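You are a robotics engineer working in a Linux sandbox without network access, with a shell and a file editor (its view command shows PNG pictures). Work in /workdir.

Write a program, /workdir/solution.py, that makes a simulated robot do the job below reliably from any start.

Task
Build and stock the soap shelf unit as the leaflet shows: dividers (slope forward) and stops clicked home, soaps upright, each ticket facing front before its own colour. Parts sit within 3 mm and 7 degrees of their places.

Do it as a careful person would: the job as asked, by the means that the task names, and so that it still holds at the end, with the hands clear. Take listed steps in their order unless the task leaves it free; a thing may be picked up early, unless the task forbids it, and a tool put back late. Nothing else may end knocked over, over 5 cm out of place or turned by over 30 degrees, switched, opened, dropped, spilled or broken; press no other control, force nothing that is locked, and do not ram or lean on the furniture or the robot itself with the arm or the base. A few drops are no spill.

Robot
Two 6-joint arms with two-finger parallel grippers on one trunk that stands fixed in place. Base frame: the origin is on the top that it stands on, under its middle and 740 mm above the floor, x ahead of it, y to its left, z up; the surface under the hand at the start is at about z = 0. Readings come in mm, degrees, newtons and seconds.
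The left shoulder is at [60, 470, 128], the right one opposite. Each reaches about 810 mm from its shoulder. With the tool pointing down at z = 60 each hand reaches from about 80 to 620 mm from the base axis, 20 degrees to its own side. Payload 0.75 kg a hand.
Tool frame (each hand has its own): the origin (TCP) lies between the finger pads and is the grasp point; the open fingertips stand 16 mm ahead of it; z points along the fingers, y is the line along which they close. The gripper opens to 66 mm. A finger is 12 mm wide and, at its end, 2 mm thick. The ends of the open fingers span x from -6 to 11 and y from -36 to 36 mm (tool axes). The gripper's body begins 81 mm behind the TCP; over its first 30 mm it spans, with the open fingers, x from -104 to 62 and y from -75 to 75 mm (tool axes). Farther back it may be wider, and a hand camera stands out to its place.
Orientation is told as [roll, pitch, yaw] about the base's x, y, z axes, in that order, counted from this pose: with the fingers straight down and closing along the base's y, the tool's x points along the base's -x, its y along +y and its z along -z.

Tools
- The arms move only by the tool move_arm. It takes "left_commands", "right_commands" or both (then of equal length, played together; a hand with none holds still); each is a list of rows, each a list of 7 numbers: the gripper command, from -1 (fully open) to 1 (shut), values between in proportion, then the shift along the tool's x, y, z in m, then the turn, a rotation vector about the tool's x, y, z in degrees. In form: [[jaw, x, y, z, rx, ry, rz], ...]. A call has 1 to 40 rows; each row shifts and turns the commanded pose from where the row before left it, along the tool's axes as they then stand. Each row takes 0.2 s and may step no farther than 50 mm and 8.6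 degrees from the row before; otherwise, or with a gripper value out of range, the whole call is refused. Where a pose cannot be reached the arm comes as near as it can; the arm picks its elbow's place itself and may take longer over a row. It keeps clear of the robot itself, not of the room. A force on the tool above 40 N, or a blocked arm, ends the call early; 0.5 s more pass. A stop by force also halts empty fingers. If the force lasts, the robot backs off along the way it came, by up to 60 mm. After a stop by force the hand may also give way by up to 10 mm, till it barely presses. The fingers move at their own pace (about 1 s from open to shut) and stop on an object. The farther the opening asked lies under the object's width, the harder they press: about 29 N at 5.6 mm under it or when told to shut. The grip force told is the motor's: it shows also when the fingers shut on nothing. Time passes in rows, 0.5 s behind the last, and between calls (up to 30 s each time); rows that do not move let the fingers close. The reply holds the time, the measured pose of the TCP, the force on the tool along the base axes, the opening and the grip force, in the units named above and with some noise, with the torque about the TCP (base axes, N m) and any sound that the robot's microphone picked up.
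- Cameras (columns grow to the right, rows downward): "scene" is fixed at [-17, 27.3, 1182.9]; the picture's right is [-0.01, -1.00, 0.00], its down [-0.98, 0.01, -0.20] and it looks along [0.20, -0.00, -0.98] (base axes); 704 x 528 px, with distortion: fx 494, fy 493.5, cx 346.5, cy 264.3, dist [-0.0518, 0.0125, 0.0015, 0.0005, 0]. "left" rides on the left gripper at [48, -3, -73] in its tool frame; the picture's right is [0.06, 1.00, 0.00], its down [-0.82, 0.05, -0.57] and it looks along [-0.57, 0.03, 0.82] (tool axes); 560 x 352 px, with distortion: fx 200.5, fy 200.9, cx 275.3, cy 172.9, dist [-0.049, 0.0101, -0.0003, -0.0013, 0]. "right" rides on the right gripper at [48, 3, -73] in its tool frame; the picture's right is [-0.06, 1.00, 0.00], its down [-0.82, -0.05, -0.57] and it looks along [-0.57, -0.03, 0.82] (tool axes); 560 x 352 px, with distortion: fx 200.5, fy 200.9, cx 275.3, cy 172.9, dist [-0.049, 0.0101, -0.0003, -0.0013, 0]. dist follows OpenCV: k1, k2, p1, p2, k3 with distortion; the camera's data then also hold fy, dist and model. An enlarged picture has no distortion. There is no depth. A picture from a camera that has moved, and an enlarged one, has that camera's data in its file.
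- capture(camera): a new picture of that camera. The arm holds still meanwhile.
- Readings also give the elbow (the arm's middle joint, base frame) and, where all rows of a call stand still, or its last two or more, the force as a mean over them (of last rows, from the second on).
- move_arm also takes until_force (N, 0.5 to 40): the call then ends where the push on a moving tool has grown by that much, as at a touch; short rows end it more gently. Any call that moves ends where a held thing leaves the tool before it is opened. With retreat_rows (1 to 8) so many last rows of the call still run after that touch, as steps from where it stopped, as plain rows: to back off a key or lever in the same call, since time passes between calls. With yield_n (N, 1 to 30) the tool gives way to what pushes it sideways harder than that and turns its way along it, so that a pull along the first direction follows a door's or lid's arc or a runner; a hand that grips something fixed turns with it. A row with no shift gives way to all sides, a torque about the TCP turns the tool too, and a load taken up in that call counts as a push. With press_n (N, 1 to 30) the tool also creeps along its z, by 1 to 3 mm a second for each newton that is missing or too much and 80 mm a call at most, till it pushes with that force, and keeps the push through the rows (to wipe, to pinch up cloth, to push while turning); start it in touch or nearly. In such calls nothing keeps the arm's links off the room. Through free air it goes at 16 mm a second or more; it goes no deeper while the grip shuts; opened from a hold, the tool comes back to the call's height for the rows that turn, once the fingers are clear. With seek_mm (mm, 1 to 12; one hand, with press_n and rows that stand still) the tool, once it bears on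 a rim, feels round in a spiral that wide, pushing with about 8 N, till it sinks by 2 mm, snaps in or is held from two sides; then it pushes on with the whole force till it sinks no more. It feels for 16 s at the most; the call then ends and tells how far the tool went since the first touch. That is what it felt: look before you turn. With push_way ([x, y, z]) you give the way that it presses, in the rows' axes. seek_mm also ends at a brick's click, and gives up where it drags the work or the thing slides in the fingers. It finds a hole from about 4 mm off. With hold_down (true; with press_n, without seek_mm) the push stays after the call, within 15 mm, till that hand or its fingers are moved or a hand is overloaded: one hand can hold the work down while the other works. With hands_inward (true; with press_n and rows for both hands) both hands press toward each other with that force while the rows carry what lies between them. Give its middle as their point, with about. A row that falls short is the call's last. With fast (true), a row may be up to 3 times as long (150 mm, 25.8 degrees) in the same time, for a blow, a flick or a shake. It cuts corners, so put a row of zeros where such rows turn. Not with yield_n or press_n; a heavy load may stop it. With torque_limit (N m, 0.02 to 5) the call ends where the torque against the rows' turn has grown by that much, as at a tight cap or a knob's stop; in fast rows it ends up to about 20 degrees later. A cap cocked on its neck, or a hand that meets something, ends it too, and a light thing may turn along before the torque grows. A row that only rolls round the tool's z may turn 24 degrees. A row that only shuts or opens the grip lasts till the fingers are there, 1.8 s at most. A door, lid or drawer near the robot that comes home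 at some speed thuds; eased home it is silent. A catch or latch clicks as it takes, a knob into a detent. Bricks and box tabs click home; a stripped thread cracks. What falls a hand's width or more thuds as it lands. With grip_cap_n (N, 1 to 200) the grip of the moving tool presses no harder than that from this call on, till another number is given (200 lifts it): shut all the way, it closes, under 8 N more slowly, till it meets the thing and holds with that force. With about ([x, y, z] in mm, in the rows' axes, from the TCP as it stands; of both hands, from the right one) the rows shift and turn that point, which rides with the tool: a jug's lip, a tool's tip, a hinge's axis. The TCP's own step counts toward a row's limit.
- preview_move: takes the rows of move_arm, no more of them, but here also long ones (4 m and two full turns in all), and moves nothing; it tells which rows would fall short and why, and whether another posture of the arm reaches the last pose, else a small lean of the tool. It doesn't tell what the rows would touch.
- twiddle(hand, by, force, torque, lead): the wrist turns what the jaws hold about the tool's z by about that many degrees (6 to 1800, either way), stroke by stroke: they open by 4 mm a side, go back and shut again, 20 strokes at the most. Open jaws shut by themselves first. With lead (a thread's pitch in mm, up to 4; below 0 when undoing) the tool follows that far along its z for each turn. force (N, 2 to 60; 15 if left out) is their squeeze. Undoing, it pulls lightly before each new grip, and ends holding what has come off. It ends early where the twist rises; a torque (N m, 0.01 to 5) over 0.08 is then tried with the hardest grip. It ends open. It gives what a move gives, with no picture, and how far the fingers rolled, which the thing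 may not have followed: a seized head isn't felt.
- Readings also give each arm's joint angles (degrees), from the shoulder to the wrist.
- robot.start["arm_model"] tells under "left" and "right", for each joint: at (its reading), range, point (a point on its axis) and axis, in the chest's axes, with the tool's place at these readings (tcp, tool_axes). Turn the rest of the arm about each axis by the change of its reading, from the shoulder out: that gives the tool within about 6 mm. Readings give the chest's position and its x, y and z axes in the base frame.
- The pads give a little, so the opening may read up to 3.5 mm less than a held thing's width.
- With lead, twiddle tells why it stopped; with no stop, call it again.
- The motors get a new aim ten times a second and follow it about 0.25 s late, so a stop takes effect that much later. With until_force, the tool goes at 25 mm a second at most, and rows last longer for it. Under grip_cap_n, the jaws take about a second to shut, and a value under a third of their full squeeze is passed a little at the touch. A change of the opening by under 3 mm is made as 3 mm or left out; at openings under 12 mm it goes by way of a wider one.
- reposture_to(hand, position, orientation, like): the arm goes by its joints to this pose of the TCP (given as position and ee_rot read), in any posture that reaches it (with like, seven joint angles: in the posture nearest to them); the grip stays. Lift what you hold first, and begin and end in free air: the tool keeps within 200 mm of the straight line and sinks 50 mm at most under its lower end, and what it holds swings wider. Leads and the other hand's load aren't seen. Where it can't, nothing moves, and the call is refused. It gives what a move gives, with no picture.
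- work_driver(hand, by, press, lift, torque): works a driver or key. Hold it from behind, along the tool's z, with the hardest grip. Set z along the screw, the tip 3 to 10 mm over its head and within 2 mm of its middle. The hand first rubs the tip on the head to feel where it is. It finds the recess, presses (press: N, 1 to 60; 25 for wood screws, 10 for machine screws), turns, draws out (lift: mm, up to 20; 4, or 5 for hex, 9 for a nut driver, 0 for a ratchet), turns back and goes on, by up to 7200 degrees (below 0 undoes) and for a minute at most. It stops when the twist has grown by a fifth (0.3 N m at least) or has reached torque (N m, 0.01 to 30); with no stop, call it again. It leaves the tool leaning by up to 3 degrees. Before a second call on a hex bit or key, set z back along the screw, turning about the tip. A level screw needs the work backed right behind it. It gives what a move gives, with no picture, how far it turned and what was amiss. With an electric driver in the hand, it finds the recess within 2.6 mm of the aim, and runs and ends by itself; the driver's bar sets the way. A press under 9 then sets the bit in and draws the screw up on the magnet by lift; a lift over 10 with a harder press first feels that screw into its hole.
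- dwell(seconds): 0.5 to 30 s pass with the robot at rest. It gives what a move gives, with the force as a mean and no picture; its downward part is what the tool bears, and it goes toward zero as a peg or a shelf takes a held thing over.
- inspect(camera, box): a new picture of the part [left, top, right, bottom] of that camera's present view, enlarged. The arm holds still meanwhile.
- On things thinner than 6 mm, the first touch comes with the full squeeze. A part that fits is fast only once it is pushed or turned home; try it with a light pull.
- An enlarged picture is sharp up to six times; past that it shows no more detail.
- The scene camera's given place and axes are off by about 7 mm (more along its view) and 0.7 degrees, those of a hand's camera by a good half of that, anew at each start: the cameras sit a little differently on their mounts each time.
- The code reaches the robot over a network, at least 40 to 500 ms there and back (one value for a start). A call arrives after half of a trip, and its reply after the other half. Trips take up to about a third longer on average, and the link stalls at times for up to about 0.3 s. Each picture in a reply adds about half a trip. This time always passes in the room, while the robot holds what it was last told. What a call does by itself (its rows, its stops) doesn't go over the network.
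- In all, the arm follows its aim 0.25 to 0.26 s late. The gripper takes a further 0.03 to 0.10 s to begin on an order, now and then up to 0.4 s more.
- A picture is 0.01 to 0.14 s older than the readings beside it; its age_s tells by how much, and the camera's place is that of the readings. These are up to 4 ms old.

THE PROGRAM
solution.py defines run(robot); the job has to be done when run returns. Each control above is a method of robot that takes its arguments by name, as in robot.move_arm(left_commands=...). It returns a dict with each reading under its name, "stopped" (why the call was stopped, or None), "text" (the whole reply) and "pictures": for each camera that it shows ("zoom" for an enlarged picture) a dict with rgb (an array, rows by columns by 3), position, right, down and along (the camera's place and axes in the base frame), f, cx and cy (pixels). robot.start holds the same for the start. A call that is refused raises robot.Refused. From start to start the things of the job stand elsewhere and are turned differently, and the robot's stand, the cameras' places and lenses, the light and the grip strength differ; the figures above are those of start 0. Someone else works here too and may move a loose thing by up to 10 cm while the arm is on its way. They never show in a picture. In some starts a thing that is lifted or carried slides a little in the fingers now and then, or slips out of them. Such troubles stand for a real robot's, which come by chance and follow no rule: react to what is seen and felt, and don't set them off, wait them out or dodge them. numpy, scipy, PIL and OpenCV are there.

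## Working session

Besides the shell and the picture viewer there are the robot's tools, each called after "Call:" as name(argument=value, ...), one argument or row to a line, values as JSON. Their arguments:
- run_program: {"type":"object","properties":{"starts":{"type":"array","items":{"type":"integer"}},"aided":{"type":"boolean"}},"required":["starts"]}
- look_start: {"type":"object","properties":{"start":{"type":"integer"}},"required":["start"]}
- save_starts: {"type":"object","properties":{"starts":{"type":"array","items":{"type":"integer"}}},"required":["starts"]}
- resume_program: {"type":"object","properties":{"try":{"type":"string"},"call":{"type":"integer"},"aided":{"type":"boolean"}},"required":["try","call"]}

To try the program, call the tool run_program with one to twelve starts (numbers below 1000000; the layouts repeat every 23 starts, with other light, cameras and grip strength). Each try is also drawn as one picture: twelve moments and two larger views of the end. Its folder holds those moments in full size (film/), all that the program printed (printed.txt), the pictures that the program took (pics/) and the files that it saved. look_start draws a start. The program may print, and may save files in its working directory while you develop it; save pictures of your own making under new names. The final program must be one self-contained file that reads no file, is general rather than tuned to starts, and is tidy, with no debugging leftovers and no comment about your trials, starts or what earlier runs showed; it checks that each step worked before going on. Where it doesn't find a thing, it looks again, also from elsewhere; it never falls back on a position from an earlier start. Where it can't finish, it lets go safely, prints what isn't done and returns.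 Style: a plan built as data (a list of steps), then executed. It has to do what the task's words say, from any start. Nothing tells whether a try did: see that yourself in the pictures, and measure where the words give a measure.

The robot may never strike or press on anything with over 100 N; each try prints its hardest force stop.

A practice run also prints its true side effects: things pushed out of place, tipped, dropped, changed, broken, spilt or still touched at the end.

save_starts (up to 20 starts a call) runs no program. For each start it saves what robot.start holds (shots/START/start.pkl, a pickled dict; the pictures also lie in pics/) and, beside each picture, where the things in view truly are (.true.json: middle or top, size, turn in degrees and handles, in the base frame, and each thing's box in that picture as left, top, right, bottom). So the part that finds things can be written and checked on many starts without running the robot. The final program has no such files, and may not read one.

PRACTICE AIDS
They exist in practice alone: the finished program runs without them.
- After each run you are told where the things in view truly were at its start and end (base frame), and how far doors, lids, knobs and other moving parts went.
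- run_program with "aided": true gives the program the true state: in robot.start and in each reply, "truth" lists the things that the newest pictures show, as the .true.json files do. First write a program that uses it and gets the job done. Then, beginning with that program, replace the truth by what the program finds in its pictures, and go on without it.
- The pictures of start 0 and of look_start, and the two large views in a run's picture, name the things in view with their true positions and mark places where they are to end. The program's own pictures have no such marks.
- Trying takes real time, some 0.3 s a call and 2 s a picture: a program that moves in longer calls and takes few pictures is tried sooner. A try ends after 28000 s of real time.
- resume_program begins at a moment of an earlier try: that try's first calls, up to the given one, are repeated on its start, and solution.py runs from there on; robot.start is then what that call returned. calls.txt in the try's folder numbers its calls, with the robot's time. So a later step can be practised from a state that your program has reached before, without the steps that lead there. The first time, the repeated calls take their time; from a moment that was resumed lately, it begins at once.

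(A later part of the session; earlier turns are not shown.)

```bash
cd /workdir && cat src/i_planning.py src/d_fitting.py src/f_finding.py
```

```text
# ---------------------------------------------------------------- choosing hands, grips and ways

@dataclass(frozen=True, eq=False)
class Grip:
    """A way to hold a part by its top: the width held, how far down, the openings before and after, the squeeze."""
    yaw: float
    width: float
    depth: float
    approach: float
    release: float
    newtons: float
    cost: float
    tool: np.ndarray = None

    def holds(self, width):
        return max(self.width - 4, 0.7) < width < self.width + 2


@dataclass(frozen=True, eq=False)
class Place:
    """Where a part is to stand. It comes in by the points of its way (x, z) and is lined up at the second;
    where it is held up, it is tried at further offsets (x, y)."""
    holder: str
    pose: np.ndarray
    way: tuple
    offsets: tuple


@dataclass(frozen=True, eq=False)
class Hop:
    part: Part
    side: str
    grip: Grip
    place: Place
    half_turns: int
    cost: float

    @property
    def goal(self):
        return self.place.pose @ flat(0, 0, 180 * self.half_turns)


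def spot_of(place):
    return (place.holder, *np.round(place.pose[:2, 3]))


TILTS = (-32, -24, -16, -10, -5, 0, 5, 10, 16, 24, 32, 40)
RIGHTING_TILTS = (-55, -45, 50, 60, 70)
ONTO_TABLE = ((0, 40), (0, 16), (0, 0)), ((0, 0),)


@functools.cache
def grips_for(shape):
    """Grips on a part's top: across a plate's faces, or either way across a soap, which is squeezed gently.
    The steep grips near a soap's middle serve both while it lies and when it has been stood up."""
    if shape.kind == "soap":
        wide, narrow = Grip(0, shape.length, 17, WIDEST, shape.length + 5, 11, 0), Grip(90, shape.thickness, 17, 48, shape.thickness + 7, 11, 0.6)
        shallow = replace(wide, depth=6, approach=61, release=shape.length + 3, cost=2)
        kinds = [*itertools.product((wide, shallow, narrow), TILTS),
                 *itertools.product((replace(kind, depth=33, release=kind.approach, cost=12) for kind in (wide, narrow)), RIGHTING_TILTS)]
    else:
        kinds = itertools.product([Grip(90, shape.thickness, 22 if shape is DIVIDER else 14, 16, 13, 200, 0)], TILTS)
    # Leaned away from its camera, the hand sees no side of what it holds.
    return [replace(kind, tool=tool_at((shape.height - kind.depth) * UP, kind.yaw + about, tilt) @ frame(-PINCH),
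                    cost=kind.cost + (tilt / 16) ** 2 + min(max(-tilt, 0) / 5, 3) * (0.9 if shape.kind == "soap" else 0.3))
            for kind, tilt in kinds for about in (0, 180)]


def posture_cost(arm, tool, rise, firm):
    """How ill a tool frame, and the same one raised, suits an arm; inf beyond its reach. A stretched arm pushes askew."""
    span = max(arm.span(tool) + 4, arm.span(raised(tool, rise)))
    if span > arm.LONGEST:
        return np.inf
    q = arm.survey.joints(arm.side, tool)
    spare = min(np.min(q - JOINT_LOW), np.min(JOINT_HIGH - q), q[4] - 20)
    stretch = (max(span - 570, 0) / 25) ** 2 + firm * (max(arm.span(tool) - 545, 0) / 11) ** 2
    return np.inf if spare < 6 else stretch + max(25 - spare, 0) / 15 + (q[5] / 150) ** 2


def crowding_cost(obstacles, tool, opening):
    """How near the hand comes to other things; inf where it would do more than brush them with a fingertip."""
    tips = obstacles.clearance(moved(tool, fingers(opening, FINGER[:1])), 5.0)
    rest = obstacles.clearance(moved(tool, fingers(opening, FINGER[1:])), 12.0) - 4
    body = obstacles.clearance([(solid, tool) for solid in HAND_BODY], 24.0) - 8
    return np.inf if min(tips + 3, rest, body) < 0 else 4 * (1 - min(tips / 5, tips, rest / 8, body / 16)) ** 2


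class Planner:
    """Chooses the next carry toward a place: straight there, or to a halt from which it can be gripped anew."""

    RELAY = 7.0

    def __init__(self, room):
        self.room = room
        self.mishaps = collections.Counter()

    def costs(self, part, pose, rise, taking, firm=False):
        """The cost of each hand and grip that a part is or could be in, while it stands at a frame in the room."""
        obstacles, costs = self.room.obstacles(part), {}
        holds = itertools.product(SIDES, grips_for(part.shape))
        for side, grip in [(part.holder, self.room.arms[part.holder].grip)] if part.holder in SIDES else holds:
            cost = posture_cost(self.room.arms[side], pose @ grip.tool, rise, firm)
            if cost < np.inf:
                cost += crowding_cost(obstacles, pose @ grip.tool, grip.approach if taking else grip.release)
            if cost < np.inf:
                costs[side, grip] = cost + grip.cost / 2
        return costs

    def arrivals(self, part, place, firm=False):
        """The costs at a place, for each way round that the part may go there."""
        pose = self.room.frame_of(place.holder) @ place.pose
        return [self.costs(part, pose @ flat(0, 0, 180 * half_turns), place.way[1][1], False, firm)
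                for half_turns in range(2 if part.shape.kind == "soap" else 1)]

    def best_hop(self, part, place, departures, arrivals):
        hops = [Hop(part, *key, place, half_turns, departures[key] + cost + 3 * (self.mishaps[part, key[0]] + self.mishaps[key]))
                for half_turns, costs in enumerate(arrivals) for key, cost in costs.items() if key in departures]
        return min(hops, key=lambda hop: hop.cost, default=None)

    def free_spots(self, part):
        """The best few spots of the table, between the arms, on which a part has room."""
        obstacles, worth = Obstacles(self.room.bodies(without=part) + self.room.surroundings), {}
        for x, y in itertools.product(range(110, 260, 25), range(-330, 121, 30)):
            room = obstacles.clearance(placed(part.shape, flat(x, y)), 45.0)
            if room > 14:
                worth[x, y] = room - abs(y) / 6 - abs(x - 150) / 10
        spots = []
        for spot in sorted(worth, key=worth.get, reverse=True):
            if len(spots) < 5 and all(math.dist(spot, other) > 45 for other in spots):
                spots.append(spot)
        return spots

    def halts_for(self, part, slots):
        """Where a part can be gripped anew: a plate in a free slot, a soap on the table."""
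        if part.shape.kind != "soap":
            return slots
        return [Place("table", flat(*spot, yaw), *ONTO_TABLE) for spot in self.free_spots(part) for yaw in (0, 90)]

    def next_hop(self, parts, place, halts):
        """The first carry of the cheapest way to bring one of the parts to a place."""
        departures = {part: self.costs(part, self.room.pose_of(part), 15, True) for part in parts}
        arrivals = {part: self.arrivals(part, place, part.shape.clicks) for part in parts}
        hops = [self.best_hop(part, place, departures[part], arrivals[part]) for part in parts if part.upright]
        if min((hop.cost for hop in hops if hop), default=np.inf) > self.RELAY:
            for part in parts:
                for halt in self.halts_for(part, halts):
                    first = self.best_hop(part, halt, departures[part], self.arrivals(part, halt))
                    if first:
                        onward = self.costs(part, self.room.frame_of(halt.holder) @ halt.pose, 15, True)
                        second = self.best_hop(part, place, onward, arrivals[part])
                        hops.append(second and replace(first, cost=first.cost + second.cost + self.RELAY))
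        if not any(hops):
            raise Trouble("no hand reaches both the part and its place")
        return min(filter(None, hops), key=lambda hop: hop.cost)

    def onward_hop(self, arm, place, halts):
        """The best carry for a part already in a hand, if any: to its place, or else to a halt."""
        part, hops = arm.load, []
        for each in [place] + self.halts_for(part, halts):
            arrivals = self.arrivals(part, each, each is place and part.shape.clicks)
            surplus = self.RELAY * (each is not place) + 5 * self.mishaps[part, spot_of(each)]
            hops.append(self.best_hop(part, each, {(arm.side, arm.grip): surplus}, arrivals))
        return min(filter(None, hops), key=lambda hop: hop.cost, default=None)

    def route(self, arm, goal):
        """Joint angles up, across as low as is clear of everything, and down to a tool frame."""
        obstacles, start = self.room.obstacles(), arm.tool
        bodies = hand(max(arm.width, arm.opening)) + self.room.bodies_on(arm.side)
        heights = [apply(tool, arm.point)[2] for tool in (start, goal)]
        best = (-np.inf, None)
        lowest = min(heights) if distance(start, goal) < 80 else max(min(heights), SOAPS["green"].height + 20)
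        for level in np.arange(lowest, max(*heights, 220) + 30, 15):
            up, over = (raised(tool, max(level - height, 0)) for tool, height in zip((start, goal), heights))
            a, b = arm.joints(up), arm.joints(over)
            count = int(max(distance(up, over) / 15, np.abs(b - a).max() / 8)) + 1
            room = 18.0
            for q in np.linspace(a, b, count + 1):
                tool = self.room.survey.tool(arm.side, q)
                room = min(obstacles.clearance(moved(tool, bodies), room), apply(tool, arm.point)[2] - 10)
                if room <= best[0]:
                    break
            if room > best[0] + 1:
                best = (room, arm.line([up], 20) + [a, b, b] + arm.line([goal], 25, over))
            if best[0] >= 17:
                break
        return best[1]
# ---------------------------------------------------------------- fitting shapes to a picture

@dataclass
class Edges:
    """Points on a model's edges that a picture should show; a contrast of zero means either way."""
    points: np.ndarray
    ways: np.ndarray
    lines: np.ndarray
    contrast: np.ndarray
    outline: np.ndarray


@dataclass
class Fit:
    """A model's frame in the camera, what the picture tells of it, and how many of its edge points were seen:
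    their number, their share, and their share among those that would move if the frame were wrong."""
    pose: np.ndarray
    information: np.ndarray
    seen: int = 0
    share: float = 0.0
    proof: float = 0.0


def normals_of(picture, pose, points, ways):
    pixels = picture.project(apply(pose, points))
    along = unit(picture.project(apply(pose, points + 0.2 * ways)) - pixels)
    return pixels, np.stack([-along[:, 1], along[:, 0]], 1)


def visible_edges(picture, pose, model, scenery, screens):
    """The model's edge points in view. Scenery (model's frame) and screens (camera's) only hide."""
    points = np.concatenate([apply(t, solid.points) for solid, t in model])
    ways = np.concatenate([solid.ways @ t[:3, :3].T for solid, t in model])
    lines = np.concatenate([solid.lines + 200 * i for i, (solid, _) in enumerate(model)])
    seen = apply(pose, points)
    pixels, normals = normals_of(picture, pose, points, ways)
    keep = (seen[:, 2] > 20) & picture.holds(pixels, 4) & (np.abs(np.sum(unit(seen) * (ways @ pose[:3, :3].T), 1)) < 0.97)
    points, ways, lines, seen, pixels, normals = (a[keep] for a in (points, ways, lines, seen, pixels, normals))
    bodies = moved(pose, model + scenery) + screens
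    distance = np.linalg.norm(seen, axis=1)
    keep = cast(unit(seen), bodies)[0] > distance - 0.3
    points, ways, lines, seen, pixels, normals = (a[keep] for a in (points, ways, lines, seen, pixels, normals))
    side = normals * (0.25 * picture.focal[0] / seen[:, 2])[:, None]
    (one, ahead), (other, behind) = (cast(unit(picture.rays(pixels + s)), bodies) for s in (side, -side))
    outline = np.maximum(one, other) > np.minimum(one, other) + 4
    keep = (ahead != behind) & (np.maximum(ahead, behind) < TONE_INDEX["unsure"])
    return Edges(points[keep], ways[keep], lines[keep], CONTRASTS[ahead, behind][keep], outline[keep])


def edge_responses(picture, pose, edges, reach):
    """For each point, how well the picture shows its edge at offsets along its normal."""
    pixels, normals = normals_of(picture, pose, edges.points, edges.ways)
    offsets = np.arange(-math.ceil(reach) - 1.5, math.ceil(reach) + 1.6, 0.5)
    spots = pixels[:, None] + normals[:, None] * offsets[:, None]
    along = np.stack([normals[:, 1], -normals[:, 0]], 1)[:, None]
    profile = sum(picture.sample(spots + k * along) for k in (-1, 0, 1)) / 3
    profile = (profile[:, :-2] + profile[:, 1:-1] + profile[:, 2:]) / 3
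    ahead, behind = profile[:, 4:], profile[:, :-4]
    light = cv2.blur(profile[..., 0], (31, 1), borderType=cv2.BORDER_REPLICATE)
    rise = (ahead - behind) / (light[:, 2:-2, None] + 3)
    rise = np.where(edges.contrast.any(1)[:, None], np.einsum("noc,nc->no", rise, edges.contrast),
                    np.linalg.norm(rise, axis=2))
    return pixels, normals, offsets[3:-3], rise * picture.holds(spots[:, 3:-3], 1.5)


def edge_peaks(offsets, rise, reach):
    """Offset and strength of the best edge on each normal; near ones count for more."""
    peak = (rise[:, 1:-1] >= rise[:, :-2]) & (rise[:, 1:-1] > rise[:, 2:])
    worth = np.sqrt(np.clip(rise[:, 1:-1], 0, 0.6)) * peak * np.exp(-0.5 * (offsets[1:-1] / reach) ** 2)
    best, row = worth.argmax(1), np.arange(len(rise))
    before, at, after = rise[row, best], rise[row, best + 1], rise[row, best + 2]
    fine = 0.25 * (before - after) / np.minimum(before - 2 * at + after, -1e-6)
    return offsets[best + 1] + np.clip(fine, -0.25, 0.25), np.where(worth[row, best] > 0, at, 0.0)


def edge_slopes(picture, pose, points, normals):
    """Pixels that each point moves along its normal per mm and degree of the model."""
    seen = apply(pose, points)
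    pixels = picture.project(seen)
    slope = np.stack([np.sum((picture.project(seen + 0.01 * pose[:3, i]) - pixels) * normals, 1) for i in range(3)], 1) * 100
    return np.hstack([slope, np.radians(np.cross(points, slope))])


def line_shares(edges):
    """The points of one edge err together, so a long edge counts for less than its length."""
    return 1 / (1 + np.bincount(edges.lines)[edges.lines] / 4)


def search_edges(picture, pose, edges, doubt):
    """The frame, among those that the doubt allows along its three loosest ways, in which most edges are shown."""
    if len(edges.points) < 6:
        return pose
    shares, root = line_shares(edges) * np.where(edges.outline, 1, 0.25), np.linalg.cholesky(doubt)
    slopes = edge_slopes(picture, pose, edges.points, normals_of(picture, pose, edges.points, edges.ways)[1])
    ways = root @ np.linalg.svd(slopes @ root * np.sqrt(shares)[:, None], full_matrices=False)[2][:3].T
    moves = slopes @ ways
    shares *= np.sqrt(np.linalg.norm(moves, axis=1))
    widest = 2.5 * np.abs(moves).max(0)
    counts = np.clip(widest / 1.2, 1, 13).astype(int)
    trials = np.stack(np.meshgrid(*(np.linspace(-2.5, 2.5, 2 * count + 1) for count in counts)), -1).reshape(-1, 3)
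    _, _, offsets, rise = edge_responses(picture, pose, edges, min(widest.sum(), 90))
    worth = np.sqrt(np.clip(rise - 0.03, 0, 0.5)).astype(np.float32)
    worth = cv2.dilate(worth, np.ones((1, 2 * int((widest / counts).max() / 1.5) + 1))) * (shares / shares.sum())[:, None]
    scores = -0.004 * np.sum(trials ** 2, 1)
    for row, move in zip(worth, moves):
        scores += row.take(np.rint(2 * (trials @ move - offsets[0])).astype(int), mode="clip")
    return pose @ twist(ways @ trials[np.argmax(scores)])


def fit_edges(picture, guess, doubt, model, scenery=(), screens=(), reaches=(4, 3, 2, 1.5), start=None):
    """Fit a model's frame in the camera to the picture; doubt is the covariance of the guess."""
    pose, prior = start, np.linalg.inv(doubt)
    if start is None:
        pose = search_edges(picture, guess, visible_edges(picture, guess, model, list(scenery), list(screens)), doubt)
        reaches = np.multiply(reaches, max(1.0, picture.focal[0] / np.linalg.norm(guess[:3, 3]) / 2.5))
    for round_, reach in enumerate(reaches):
        if round_ % 2 == 0:
            edges = visible_edges(picture, pose, model, list(scenery), list(screens))
        if len(edges.points) < 6:
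            return Fit(guess, np.zeros((6, 6)))
        pixels, normals, offsets, rise = edge_responses(picture, pose, edges, reach)
        found, strength = edge_peaks(offsets, rise, reach)
        slopes = edge_slopes(picture, pose, edges.points, normals)
        blur = 0.25 + 0.1 * picture.focal[0] / apply(pose, edges.points)[:, 2]
        trust = np.clip((strength - 0.04) / 0.2, 0, 1) / blur ** 2 * line_shares(edges)
        off, step = untwist(inverse(guess) @ pose), np.zeros(6)
        for scale in (reach, reach, reach / 1.5, reach / 2, reach / 2):
            miss = found - slopes @ step
            weight = trust / (1 + (miss / (scale * np.maximum(blur / 0.5, 1))) ** 2) ** 2
            information = slopes.T @ (slopes * weight[:, None])
            step = np.linalg.solve(information + prior, slopes.T @ (weight * found) - prior @ off)
        pose = pose @ twist(step)
        good = (np.abs(found - slopes @ step) < 2.5 * blur) & (strength > 0.08)
    plain = 0.2 + edges.contrast.any(1)
    telling = plain * line_shares(edges) * np.sqrt(np.sum(slopes @ doubt * slopes, 1))
    return Fit(pose, information, int(good.sum()), np.average(good, weights=plain), np.average(good, weights=telling))


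def reaches_for(picture, guess, doubt):
    """How many pixels to search on each side of an edge, round by round."""
    reach = np.clip(3 * math.sqrt(np.trace(doubt[:3, :3])) * picture.focal[0] / np.linalg.norm(guess[:3, 3]), 4, 20)
    return (reach, reach, reach / 1.5, reach / 2, 3, 2, 1.5, 1.5) if reach > 5 else (4, 3, 2, 1.5)


def spread(shift, angle):
    """Covariance of a frame from the spreads of its three shifts and three turns."""
    return np.diag(np.r_[np.broadcast_to(shift, 3), np.broadcast_to(angle, 3)].astype(float) ** 2)


def adjoint(t):
    """Matrix that carries a small motion (mm, degrees) of frame t into the frame that t is given in."""
    r = t[:3, :3]
    return np.block([[r, np.radians(np.cross(t[:3, 3], r.T).T)], [np.zeros((3, 3)), r]])


def carried(doubt, t):
    a = adjoint(t)
    return a @ doubt @ a.T
# ---------------------------------------------------------------- finding things roughly

BENCH = Grid((-40, -640), (640, 560), 2.0)

# A soap stands, lies on its face or lies on its side.
RESTS = [[flat(0, 0, yaw, z) @ frame(rotation=lie) for yaw in range(0, yaws, 10)]
         for lie, z, yaws in ((np.eye(3), 0, 180), (turn(1, 90), 13.5, 360), (turn(0, 90), 27, 360))]


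def contrast_pattern(inside, around):
    return inside / inside.sum() - around / around.sum()


def slot_pattern(x, y):
    slots = np.any([(abs(x - a) < w + 0.5) & (abs(y - b) < n + 0.5) for a, b, w, n in BASE.slots], 0)
    return contrast_pattern(slots, (abs(x) < 70) & (abs(y) < 110) & ~slots)


def board_pattern(x, y):
    (x0, y0), (x1, y1) = RACK.corners.min(0)[:2], RACK.corners.max(0)[:2]
    outside = np.maximum(np.maximum(x0 - x, x - x1), np.maximum(y0 - y, y - y1))
    return contrast_pattern((outside < 0) & (outside > -25), (outside > 0) & (outside < 20))


def find_base(picture, camera, grid, yaws, within=np.inf, screens=()):
    """Score and frame of the base's pattern of dark slots."""
    light, covered = from_above(picture, camera, grid, DECK, picture.tones[..., 0])
    rays = unit(apply(inverse(camera), grid.points(DECK))).reshape(-1, 3)
    covered &= np.isinf(cast(rays, screens)[0]).reshape(covered.shape)
    light = np.log(np.where(covered, light, np.median(light))).astype(np.float32)
    dark = np.clip(cv2.morphologyEx(light, cv2.MORPH_BLACKHAT, np.ones((7, 7))), 0, 0.6)
    return best_match(dark * covered, grid, slot_pattern, yaws, 135, within)


def find_rack(picture, camera):
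    """Score and frame of a wooden board of the rack's size."""
    grid = Grid(BENCH.low, BENCH.high, 4.0)
    wood, covered = from_above(picture, camera, grid, RACK_TOP, picture.likeness["wood"])
    return best_match(wood * covered, grid, board_pattern, np.arange(-30, 31, 2), 300)


def outline(picture, pose, solid):
    """Corner pixels of a convex body's outline; pose is its frame in the camera."""
    return cv2.convexHull(picture.project(apply(pose, solid.corners)).astype(np.float32))[:, 0]


def filled(polygon, size):
    mask = np.zeros(size[::-1], np.uint8)
    return cv2.fillConvexPoly(mask, np.round(polygon * 16).astype(np.int32), 1, shift=4).astype(np.float32)


def point_at(picture, camera, pixel, z):
    """The point at height z that a pixel shows."""
    ray = camera[:3, :3] @ picture.rays(pixel)
    return camera[:3, 3] + ray * (z - camera[2, 3]) / min(ray[2], -1e-3)


def match_soap(picture, camera, image, pixel, shape, rests):
    """Gain, fill and frame of the rest, near a pixel, in which a soap's coloured part covers most of an image."""
    best = (-np.inf, 0.0, None)
    for rest in rests:
        middle = apply(rest, shape.middle)
        pose = inverse(camera) @ shifted(rest, point_at(picture, camera, pixel, middle[2]) - middle)
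        polygon = outline(picture, pose, shape.solids[0])
        corner, size = np.floor(polygon.min(0)), np.ceil(np.ptp(polygon, axis=0)).astype(int) + 2
        if size.max() > picture.size.max():
            continue
        pattern, room = filled(polygon - corner, size), int(size.max() * 0.4)
        for band in shape.solids[1:]:
            if band.corners[0, 0] * inverse(pose)[0, 3] > band.corners[0, 0] ** 2:
                pattern *= 1 - filled(outline(picture, pose, band) - corner, size)
        window = cv2.warpAffine(2 * image - 1, np.c_[np.eye(2), room - corner], tuple(size + 2 * room), borderValue=-0.3)
        _, gain, _, spot = cv2.minMaxLoc(cv2.matchTemplate(window, pattern, cv2.TM_CCORR))
        if gain > best[0]:
            place = point_at(picture, camera, pixel + np.subtract(spot, room), middle[2])
            best = (gain, (gain / max(pattern.sum(), 1) + 1) / 2, shifted(rest, place - middle))
    return best


def soap_patches(picture, camera, image, shape):
    """For each patch of a colour that a soap would fill, its best frame in each way of resting."""
    image, untried, found = image.copy(), image.copy(), []
    for _ in range(8):
        _, strength, _, spot = cv2.minMaxLoc(cv2.blur(untried, (9, 9)))
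        if strength < 0.55:
            break
        cv2.circle(untried, spot, 8, 0, -1)
        _, _, pose = match_soap(picture, camera, image, np.array(spot, float), shape, RESTS[0][::3] + RESTS[1][:18:3])
        if pose is None:
            continue
        pixel = picture.project(apply(inverse(camera) @ pose, shape.middle))
        matches = [match for rests in RESTS if (match := match_soap(picture, camera, image, pixel, shape, rests))[2] is not None]
        _, fill, pose = max(matches, key=lambda match: match[0], default=(0, 0, pose))
        polygon = outline(picture, inverse(camera) @ pose, shape.solids[0])
        inside, near, far = (filled(polygon.mean(0) + (polygon - polygon.mean(0)) * k, picture.size) for k in (1, 1.2, 1.6))
        untried *= 1 - near
        if fill > 0.62 and np.sum(image * (far - near)) < 0.4 * np.sum(far - near):
            found.append([pose for _, _, pose in matches])
            image *= 1 - inside
    return found
```

```bash
cd /workdir && cat src/a_geometry.py src/b_picture.py src/c_models.py
```

```text
import collections
import contextlib
import functools
import itertools
import math
from dataclasses import dataclass, replace

import cv2
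import numpy as np
from scipy.optimize import least_squares
from scipy.spatial import ConvexHull
from scipy.spatial.transform import Rotation


# ---------------------------------------------------------------- geometry (mm, degrees)

def turn(axis, degrees):
    """Rotation matrix about the coordinate axis 0, 1 or 2."""
    c, s = math.cos(math.radians(degrees)), math.sin(math.radians(degrees))
    i, j = (axis + 1) % 3, (axis + 2) % 3
    m = np.eye(3)
    m[i, i], m[i, j], m[j, i], m[j, j] = c, -s, s, c
    return m


def frame(position=(0, 0, 0), rotation=None):
    t = np.eye(4)
    t[:3, 3] = position
    if rotation is not None:
        t[:3, :3] = rotation
    return t


def flat(x, y, yaw=0.0, z=0.0):
    return frame((x, y, z), turn(2, yaw))


def inverse(t):
    return frame(-t[:3, :3].T @ t[:3, 3], t[:3, :3].T)


def apply(t, points):
    return np.asarray(points, float) @ t[:3, :3].T + t[:3, 3]


def twist(six):
    """Frame from a shift and a rotation vector."""
    return frame(six[:3], cv2.Rodrigues(np.radians(np.asarray(six[3:], float)))[0])


def untwist(t):
    return np.r_[t[:3, 3], Rotation.from_matrix(t[:3, :3]).as_rotvec(degrees=True)]


def shifted(t, offset):
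    return frame(t[:3, 3] + offset, t[:3, :3])


def yaw_of(t):
    return math.degrees(math.atan2(t[1, 0], t[0, 0]))


def levelled(t):
    return flat(t[0, 3], t[1, 3], yaw_of(t))


def slid_on_level(old, new, point):
    """The frame that comes nearest to `new` by shifting and turning `old` on the level, about a point of its own."""
    pivot = frame(apply(old, point))
    return pivot @ levelled(inverse(pivot) @ new @ inverse(old) @ pivot) @ inverse(pivot) @ old


def distance(a, b):
    return float(np.linalg.norm(a[:3, 3] - b[:3, 3]))


def unit(v):
    return v / np.maximum(np.linalg.norm(v, axis=-1, keepdims=True), 1e-9)


def between(a, b, share):
    step = untwist(inverse(a) @ b)
    return a @ twist(step * share)


DOWN = np.diag([-1.0, 1.0, -1.0])


# ---------------------------------------------------------------- arm kinematics

UPPER_ARM = np.array([60.0, 0.0, 300.0])
FOREARM = 300.0
HAND = 200.0
JOINT_AXES = (2, 1, 1, 2, 1, 2)
JOINT_LOW = np.array([-172.0, -100.0, 4.0, -172.0, -102.0, -172.0])
JOINT_HIGH = np.array([172.0, 68.0, 174.0, 172.0, 123.0, 172.0])


def chain(shoulder, q):
    """Tool frame, joint points and joint axes for the joint angles q."""
    links = (None, UPPER_ARM, (0, 0, FOREARM), None, (0, 0, HAND), None)
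    rotation, point = np.eye(3), np.array(shoulder, float)
    points, axes = [], []
    for axis, angle, link in zip(JOINT_AXES, q, links):
        points.append(point)
        axes.append(rotation[:, axis])
        rotation = rotation @ turn(axis, angle)
        if link is not None:
            point = point + rotation @ link
    return frame(point, rotation), np.array(points), np.array(axes)


def joints_for(shoulder, tool):
    """Joint angles (elbow up, wrist unflipped) of a tool frame; out of reach, the elbow is straight."""
    wrist = tool[:3, 3] - HAND * tool[:3, 2] - shoulder
    upper, span = np.linalg.norm(UPPER_ARM), np.linalg.norm(wrist)
    bend = (span ** 2 - upper ** 2 - FOREARM ** 2) / (2 * upper * FOREARM)
    bend = math.acos(np.clip(bend, -1, 1))
    crook = math.atan2(UPPER_ARM[0], UPPER_ARM[2])
    lean = math.atan2(math.hypot(wrist[0], wrist[1]), wrist[2])
    lean -= math.atan2(FOREARM * math.sin(bend), upper + FOREARM * math.cos(bend))
    q = np.degrees([math.atan2(wrist[1], wrist[0]), lean - crook, bend + crook])
    m = (turn(2, q[0]) @ turn(1, q[1] + q[2])).T @ tool[:3, :3]
    hand = (math.atan2(m[1, 2], m[0, 2]), math.acos(np.clip(m[2, 2], -1, 1)), math.atan2(m[2, 1], -m[2, 0]))
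    return np.r_[q, np.degrees(hand)]
# ---------------------------------------------------------------- pictures

class Picture:
    """A picture with its lens and its camera's frame as read."""

    def __init__(self, data):
        self.rgb = np.ascontiguousarray(data["rgb"], dtype=np.uint8)
        axes = np.array([data["right"], data["down"], data["along"]], float).T
        self.pose = frame(data["position"], Rotation.from_matrix(axes).as_matrix())
        self.focal = np.array([data["f"], data.get("fy", data["f"])], float)
        self.centre = np.array([data["cx"], data["cy"]], float)
        self.lens = np.array(data.get("dist", np.zeros(5)), float)
        self.size = np.array(self.rgb.shape[1::-1])
        self.tones = tones_of(self.rgb)

    def project(self, points):
        """Pixels of points given in the camera's frame."""
        depth = np.maximum(points[..., 2], 1e-3)
        x, y = np.clip(points[..., 0] / depth, -3, 3), np.clip(points[..., 1] / depth, -3, 3)
        k1, k2, p1, p2, k3 = self.lens
        r = x * x + y * y
        swell = 1 + r * (k1 + r * (k2 + r * k3))
        bent = (x * swell + 2 * p1 * x * y + p2 * (r + 2 * x * x), y * swell + 2 * p2 * x * y + p1 * (r + 2 * y * y))
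        return np.stack(bent, -1) * self.focal + self.centre

    def rays(self, pixels):
        """Directions, in the camera's frame, of pixels."""
        pixels = np.asarray(pixels, float)
        rays = np.concatenate([(pixels - self.centre) / self.focal, np.ones(pixels.shape[:-1] + (1,))], -1)
        for _ in range(8 if self.lens.any() else 0):
            rays[..., :2] += (pixels - self.project(rays)) / self.focal
        return rays

    def holds(self, pixels, margin=2.0):
        return np.all((pixels >= margin) & (pixels <= self.size - 1 - margin), -1)

    def likeness(self):
        """For each colour, how surely each pixel has it (0 to 1), with the camera's cast taken out."""
        warm, green = (self.tones[..., i] / (self.tones[..., 0] + 5) for i in (1, 2))
        grey = (np.abs(warm) < 0.35) & (np.abs(green) < 0.12)
        if grey.mean() > 0.1:
            warm, green = warm - np.median(warm[grey]), green - np.median(green[grey])
        level = 1 - ramp(np.abs(green), 0.1, 0.2)
        return {"green": ramp(green - 0.3 * np.abs(warm), 0.05, 0.2), "pink": ramp(-green - 0.12 * np.abs(warm), 0.04, 0.14),
                "orange": ramp(warm, 0.3, 0.6) * level, "wood": ramp(warm, 0.15, 0.35) * level}

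    def sample(self, pixels, image=None):
        """Values of an image (the tones by default) at pixels of any array shape."""
        image = self.tones if image is None else image
        spots = np.asarray(pixels, np.float32).reshape(-1, 2)
        padded = np.zeros((-(-len(spots) // 512) * 512 or 512, 2), np.float32)
        padded[:len(spots)] = spots
        found = cv2.remap(image, padded.reshape(-1, 512, 2), None, cv2.INTER_LINEAR, borderMode=cv2.BORDER_REPLICATE)
        return found.reshape((-1,) + image.shape[2:])[:len(spots)].reshape(np.shape(pixels)[:-1] + image.shape[2:])


def ramp(values, zero, one):
    return np.clip((values - zero) / (one - zero), 0, 1).astype(np.float32)


def tones_of(rgb):
    """Brightness and two colour channels: warm and green."""
    r, g, b = np.moveaxis(rgb.astype(np.float32) + 4, -1, 0)
    return np.dstack([(r + g + b) / 3, r - b, g - (r + b) / 2])


@dataclass
class Grid:
    """A level grid of cells in some frame: rows run along x, columns along y."""
    low: tuple
    high: tuple
    step: float

    def points(self, z):
        x, y = (np.arange(a, b + 1e-6, self.step) for a, b in zip(self.low, self.high))
        x, y = np.meshgrid(x, y, indexing="ij")
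        return np.dstack([x, y, np.full_like(x, z)])

    def place(self, row, column):
        return self.low[0] + row * self.step, self.low[1] + column * self.step


def from_above(picture, camera, grid, z, image=None):
    """The picture laid on a level plane, and the cells that it covers."""
    points = apply(inverse(camera), grid.points(z))
    pixels = picture.project(points)
    return picture.sample(pixels, image), picture.holds(pixels) & (points[..., 2] > 10)


def best_match(image, grid, pattern, yaws, reach, within=np.inf):
    """Score and level frame at which a pattern (a function of x, y) agrees best with a laid-out image."""
    half = int(reach / grid.step)
    offsets = np.arange(-half, half + 1) * grid.step
    x, y = np.meshgrid(offsets, offsets, indexing="ij")
    padded = cv2.copyMakeBorder(image.astype(np.float32), half, half, half, half, cv2.BORDER_CONSTANT, value=0)
    outside = np.linalg.norm(grid.points(0.0), axis=-1) > within
    best = (-np.inf, None)
    for yaw in yaws:
        c, s = math.cos(math.radians(yaw)), math.sin(math.radians(yaw))
        scores = cv2.matchTemplate(padded, pattern(c * x + s * y, c * y - s * x).astype(np.float32), cv2.TM_CCORR)
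        scores[outside] = -np.inf
        row, column = np.unravel_index(np.argmax(scores), scores.shape)
        if scores[row, column] > best[0]:
            best = (float(scores[row, column]), flat(*grid.place(row, column), yaw))
    return best
# ---------------------------------------------------------------- shapes of the things

# Rough tones (log brightness against the table, warm, green) of each material's top and side.
TONES = {
    "table": ((0.0, -0.1, 0.0), (0.0, -0.1, 0.0)),
    "base": ((0.0, -0.15, 0.0), (-0.9, 0.1, 0.2)),
    "slot": ((-1.5, -0.1, 0.0), (-1.5, -0.1, 0.0)),
    "wood": ((0.15, 0.65, 0.0), (-0.5, 0.7, 0.0)),
    "white": ((0.75, 0.0, 0.0), (0.0, 0.15, 0.0)),
    "grey": ((0.5, -0.1, 0.0), (-0.25, 0.1, 0.0)),
    "dark": ((-0.35, -0.1, 0.0), (-1.0, 0.1, 0.0)),
    "green": ((0.2, 0.1, 0.55), (-0.6, 0.15, 0.8)),
    "pink": ((0.5, 0.35, -0.4), (-0.25, 0.45, -0.55)),
    "orange": ((0.4, 1.05, 0.0), (-0.35, 1.4, -0.05)),
    "black": ((-1.3, 0.0, 0.0), (-1.3, 0.0, 0.0)),
    "unsure": ((-2.0, 0.0, 0.0), (-2.0, 0.0, 0.0)),
}
TONE_INDEX = {name: 2 * i for i, name in enumerate(TONES)}
COLOURS = ("green", "pink", "orange")
CHAMFER = 1.2


def contrast_between(one, other):
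    """How the tones rise across an edge between two (material, face). Coloured things are told by colour alone."""
    a, b = (math.exp(TONES[name][face][0]) * np.r_[1, TONES[name][face][1:]] for name, face in (one, other))
    rise = (a - b) / (a[0] + b[0]) * (2, 3, 3)
    if one[0] == other[0]:
        return unit(rise) * (one[0] in ("base", "wood"))
    if one[0] in COLOURS or other[0] in COLOURS:
        return 1.3 * unit(np.r_[0, a[1:] / a[0] - b[1:] / b[0]])
    return unit(rise) * (np.linalg.norm(rise) > 0.3)


FACES = list(itertools.product(TONES, (0, 1)))
CONTRASTS = np.array([[contrast_between(one, other) for other in FACES] for one in FACES], np.float32)


class Solid:
    """A convex body with its faces, and points along its edges."""

    def __init__(self, corners, material, slots=(), spacing=1.5, edges=True):
        self.corners = np.array(corners, float)
        self.slots = np.array(slots, float).reshape(-1, 4)
        self.planes = np.unique(np.round(ConvexHull(self.corners).equations, 6) + 0.0, axis=0)
        self.tones = TONE_INDEX[material] + (self.planes[:, 2] < 0.5)
        on = np.abs(self.corners @ self.planes[:, :3].T + self.planes[:, 3]) < 1e-2
        count = len(self.corners) if edges else 0
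        lines = [(self.corners[i], self.corners[j]) for i in range(count) for j in range(i) if (on[i] & on[j]).sum() > 1]
        self.directions = np.unique(np.round([unit(b - a) for a, b in lines], 3).reshape(-1, 3), axis=0)
        top = self.corners[:, 2].max()
        for x, y, half_x, half_y in self.slots:
            for wider in (0, CHAMFER):
                rim = [np.array([x + i * (half_x + wider), y + j * (half_y + wider), top - CHAMFER + wider])
                       for i, j in ((1, 1), (1, -1), (-1, -1), (-1, 1))]
                lines += [(rim[i], rim[i - 1]) for i in range(4)]
        points, ways, numbers = [np.zeros((0, 3))], [np.zeros((0, 3))], [np.zeros(0, int)]
        for number, (a, b) in enumerate(lines):
            count = max(4, int(np.linalg.norm(b - a) / spacing))
            points.append(a + (b - a) * ((np.arange(count) + 0.5) / count)[:, None])
            ways.append(np.tile(unit(b - a), (count, 1)))
            numbers.append(np.full(count, number))
        self.points, self.ways, self.lines = (np.concatenate(part) for part in (points, ways, numbers))

    def hit(self, origin, rays):
        """Ray lengths to the surface (inf on a miss) and the tones found there."""
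        slope = rays @ self.planes[:, :3].T
        slope[np.abs(slope) < 1e-9] = 1e-9
        length = -(self.planes[:, :3] @ origin + self.planes[:, 3]) / slope
        entry = np.where(slope < 0, length, -np.inf)
        face, near = entry.argmax(1), entry.max(1)
        near = np.where((near < np.where(slope > 0, length, np.inf).min(1)) & (near > 0), near, np.inf)
        tones = self.tones[face]
        if len(self.slots):
            deeper = near + CHAMFER / np.maximum(-rays[:, 2], 1e-3)
            entered = self.in_slot(origin + rays * np.minimum(near, 1e6)[:, None], CHAMFER)
            sunk = entered & self.in_slot(origin + rays * np.minimum(deeper, 1e6)[:, None], 0)
            near, tones = np.where(entered, deeper, near), np.where(sunk, TONE_INDEX["slot"], tones)
        return near, tones

    def in_slot(self, points, wider):
        return np.all(np.abs(points[:, None, :2] - self.slots[:, :2]) < self.slots[:, 2:] + wider, -1).any(1)


def block(xs, ys, zs, material, **options):
    return Solid([(x, y, z) for x in xs for y in ys for z in zs], material, **options)


@dataclass(frozen=True, eq=False)
class Shape:
    """A part's body. Its frame lies in the middle of its foot: x across its faces, z up."""
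    kind: str
    material: str
    solids: tuple
    thickness: float
    length: float
    height: float

    @property
    def clicks(self):
        return self.kind not in ("ticket", "soap")

    @property
    def middle(self):
        return np.array([0.0, 0.0, self.height / 2])


def plate_shape(kind, material, thickness, length, height, *extras):
    body = block((-thickness / 2, thickness / 2), (-length / 2, length / 2), (0, height), material)
    return Shape(kind, material, (body,) + extras, thickness, length, height)


DIVIDER_OUTLINE = ((-50, 0), (50, 0), (50, 30), (14, 58), (-46, 58), (-50, 54))
DIVIDER = Shape("divider", "white", (Solid([(x, y, z) for x in (-2, 2) for y, z in DIVIDER_OUTLINE], "white"),), 4, 100, 58)
FRONT_STOP = plate_shape("front stop", "grey", 4, 48, 34)
RIB = Solid([(x, y, z) for y in (-1.5, 1.5) for x, z in ((2, 10), (16, 10), (2, 40))], "dark")
BACK_STOP = plate_shape("back stop", "dark", 4, 36, 60, RIB)
TICKETS = {colour: plate_shape("ticket", colour, 3, 48, 34) for colour in COLOURS}
SOAP_BANDS = tuple(block(xs, (-26.6, 26.6), (0.3, 16), "white") for xs in ((-13.35, -13.1), (13.1, 13.35)))
SOAPS = {colour: Shape("soap", colour, (block((-13.3, 13.3), (-26.7, 26.7), (0.2, 83.7), colour),) + SOAP_BANDS, 27, 54, 84)
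         for colour in COLOURS}

TABLE = block((-3000, 3000), (-3000, 3000), (-50, 0), "table", edges=False)

# The base's frame lies on the table under its middle, x toward its back, y to the left.
DECK = 18.0
SLOT_FLOOR = 9.0
LANES = (64.0, 0.0, -64.0)
DIVIDER_YS = (96.0, 32.0, -32.0, -96.0)
DIVIDER_X, BACK_STOP_X, FRONT_STOP_X, TICKET_X = 9.1, 33.2, -28.0, -57.1
RIM = 0.3
BASE_SLOTS = [(DIVIDER_X, y, 50 + RIM, 2 + RIM) for y in DIVIDER_YS] + [
    (x, y, shape.thickness / 2 + RIM, shape.length / 2 + RIM) for y in LANES
    for x, shape in ((BACK_STOP_X, BACK_STOP), (FRONT_STOP_X, FRONT_STOP), (TICKET_X, TICKETS["green"]))]
BASE = block((-72, 72), (-112, 112), (0, DECK), "base", slots=BASE_SLOTS)

# The rack's frame lies on the table under its middle ticket, x toward the dividers.
RACK_TOP, RACK_FLOOR = 14.0, 6.0
RACK = block((-17, 255), (-98, 98), (0, RACK_TOP), "wood", spacing=2.5)
RACK_DIVIDER_XS = (130.0, 166.0, 202.0, 238.0)
RACK_FRONT_STOP_X, RACK_BACK_STOP_X = 40.0, 80.0


def wedge(material, *sections, **options):
    """Convex body through rectangles (z, xs, ys)."""
    return Solid([(x, y, z) for z, xs, ys in sections for x in xs for y in ys], material, **options)


# The hand in the tool's frame: one finger with the grip shut, and the body behind the fingers.
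TIP = 16.0
FINGER_END, FINGER_WAIST = (TIP, (-1.1, 9.1), (0, 1.4)), (-24, (-14.8, 17.2), (3.9, 19.5))
FINGER_ROOT = wedge("unsure", (-22, (-15, 18), (3.7, 20)), (-50, (-27, 28), (6.5, 37)), (-81, (-27, 28), (9, 42)), spacing=4)
FINGER_SEEN = (wedge("black", FINGER_END, FINGER_WAIST, spacing=1.0), FINGER_ROOT)
FINGER = (wedge("unsure", (TIP, (-6, 10), (-0.4, 2.2)), (-24, (-16, 18), (3.3, 20.3)), spacing=3), FINGER_ROOT)
HAND_BODY = (block((-45, 62), (-75, 75), (-220, -81), "unsure", spacing=50),
             block((-104, -45), (-30, 30), (-150, -81), "unsure", spacing=50),
             block((34, 62), (-16, 16), (-81, -66), "unsure", spacing=50))
PINCH = np.array([3.0, 0.0, 12.0])


def fingers(opening, solids=FINGER):
    """Both fingers as (solid, frame in the tool)."""
    sides = frame((0, opening / 2, 0)), frame((0, -opening / 2, 0), np.diag([1.0, -1.0, 1.0]))
    return [(solid, side) for side in sides for solid in solids]


def hand(opening):
    return fingers(opening) + [(solid, np.eye(4)) for solid in HAND_BODY]


def placed(shape, pose):
    return [(solid, pose) for solid in shape.solids]


def moved(t, bodies):
    return [(solid, t @ pose) for solid, pose in bodies]


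def gap(body, other):
    """The widest gap between two convex bodies along any axis that could part them."""
    (a, b), t = (body[0], other[0]), inverse(other[1]) @ body[1]
    crossed = np.cross((a.directions @ t[:3, :3].T)[:, None], b.directions).reshape(-1, 3)
    axes = np.vstack([a.planes[:, :3] @ t[:3, :3].T, b.planes[:, :3], unit(crossed[np.abs(crossed).max(1) > 0.05])])
    first, second = apply(t, a.corners) @ axes.T, b.corners @ axes.T
    return np.maximum(first.min(0) - second.max(0), second.min(0) - first.max(0)).max()


class Obstacles:
    """Bodies to keep clear of."""

    def __init__(self, bodies):
        self.bodies = bodies
        corners = [apply(pose, solid.corners) for solid, pose in bodies]
        self.low, self.high = np.array([c.min(0) for c in corners]), np.array([c.max(0) for c in corners])

    def clearance(self, bodies, enough):
        """The least gap to some moving bodies, or `enough` where it is wider."""
        for solid, pose in bodies:
            corners = apply(pose, solid.corners)
            apart = np.maximum(self.low - corners.max(0), corners.min(0) - self.high).max(1)
            for index in np.flatnonzero(apart < enough):
                enough = min(enough, gap((solid, pose), self.bodies[index]))
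        return enough


def cast(rays, bodies):
    """Lengths and tones of what the camera's rays meet first among bodies in the camera's frame."""
    nearest, tones = np.full(len(rays), np.inf), np.zeros(len(rays), int)
    for solid, pose in bodies:
        length, tone = solid.hit(-pose[:3, 3] @ pose[:3, :3], rays @ pose[:3, :3])
        closer = length < nearest
        nearest[closer], tones[closer] = length[closer], tone[closer]
    return nearest, tones
```

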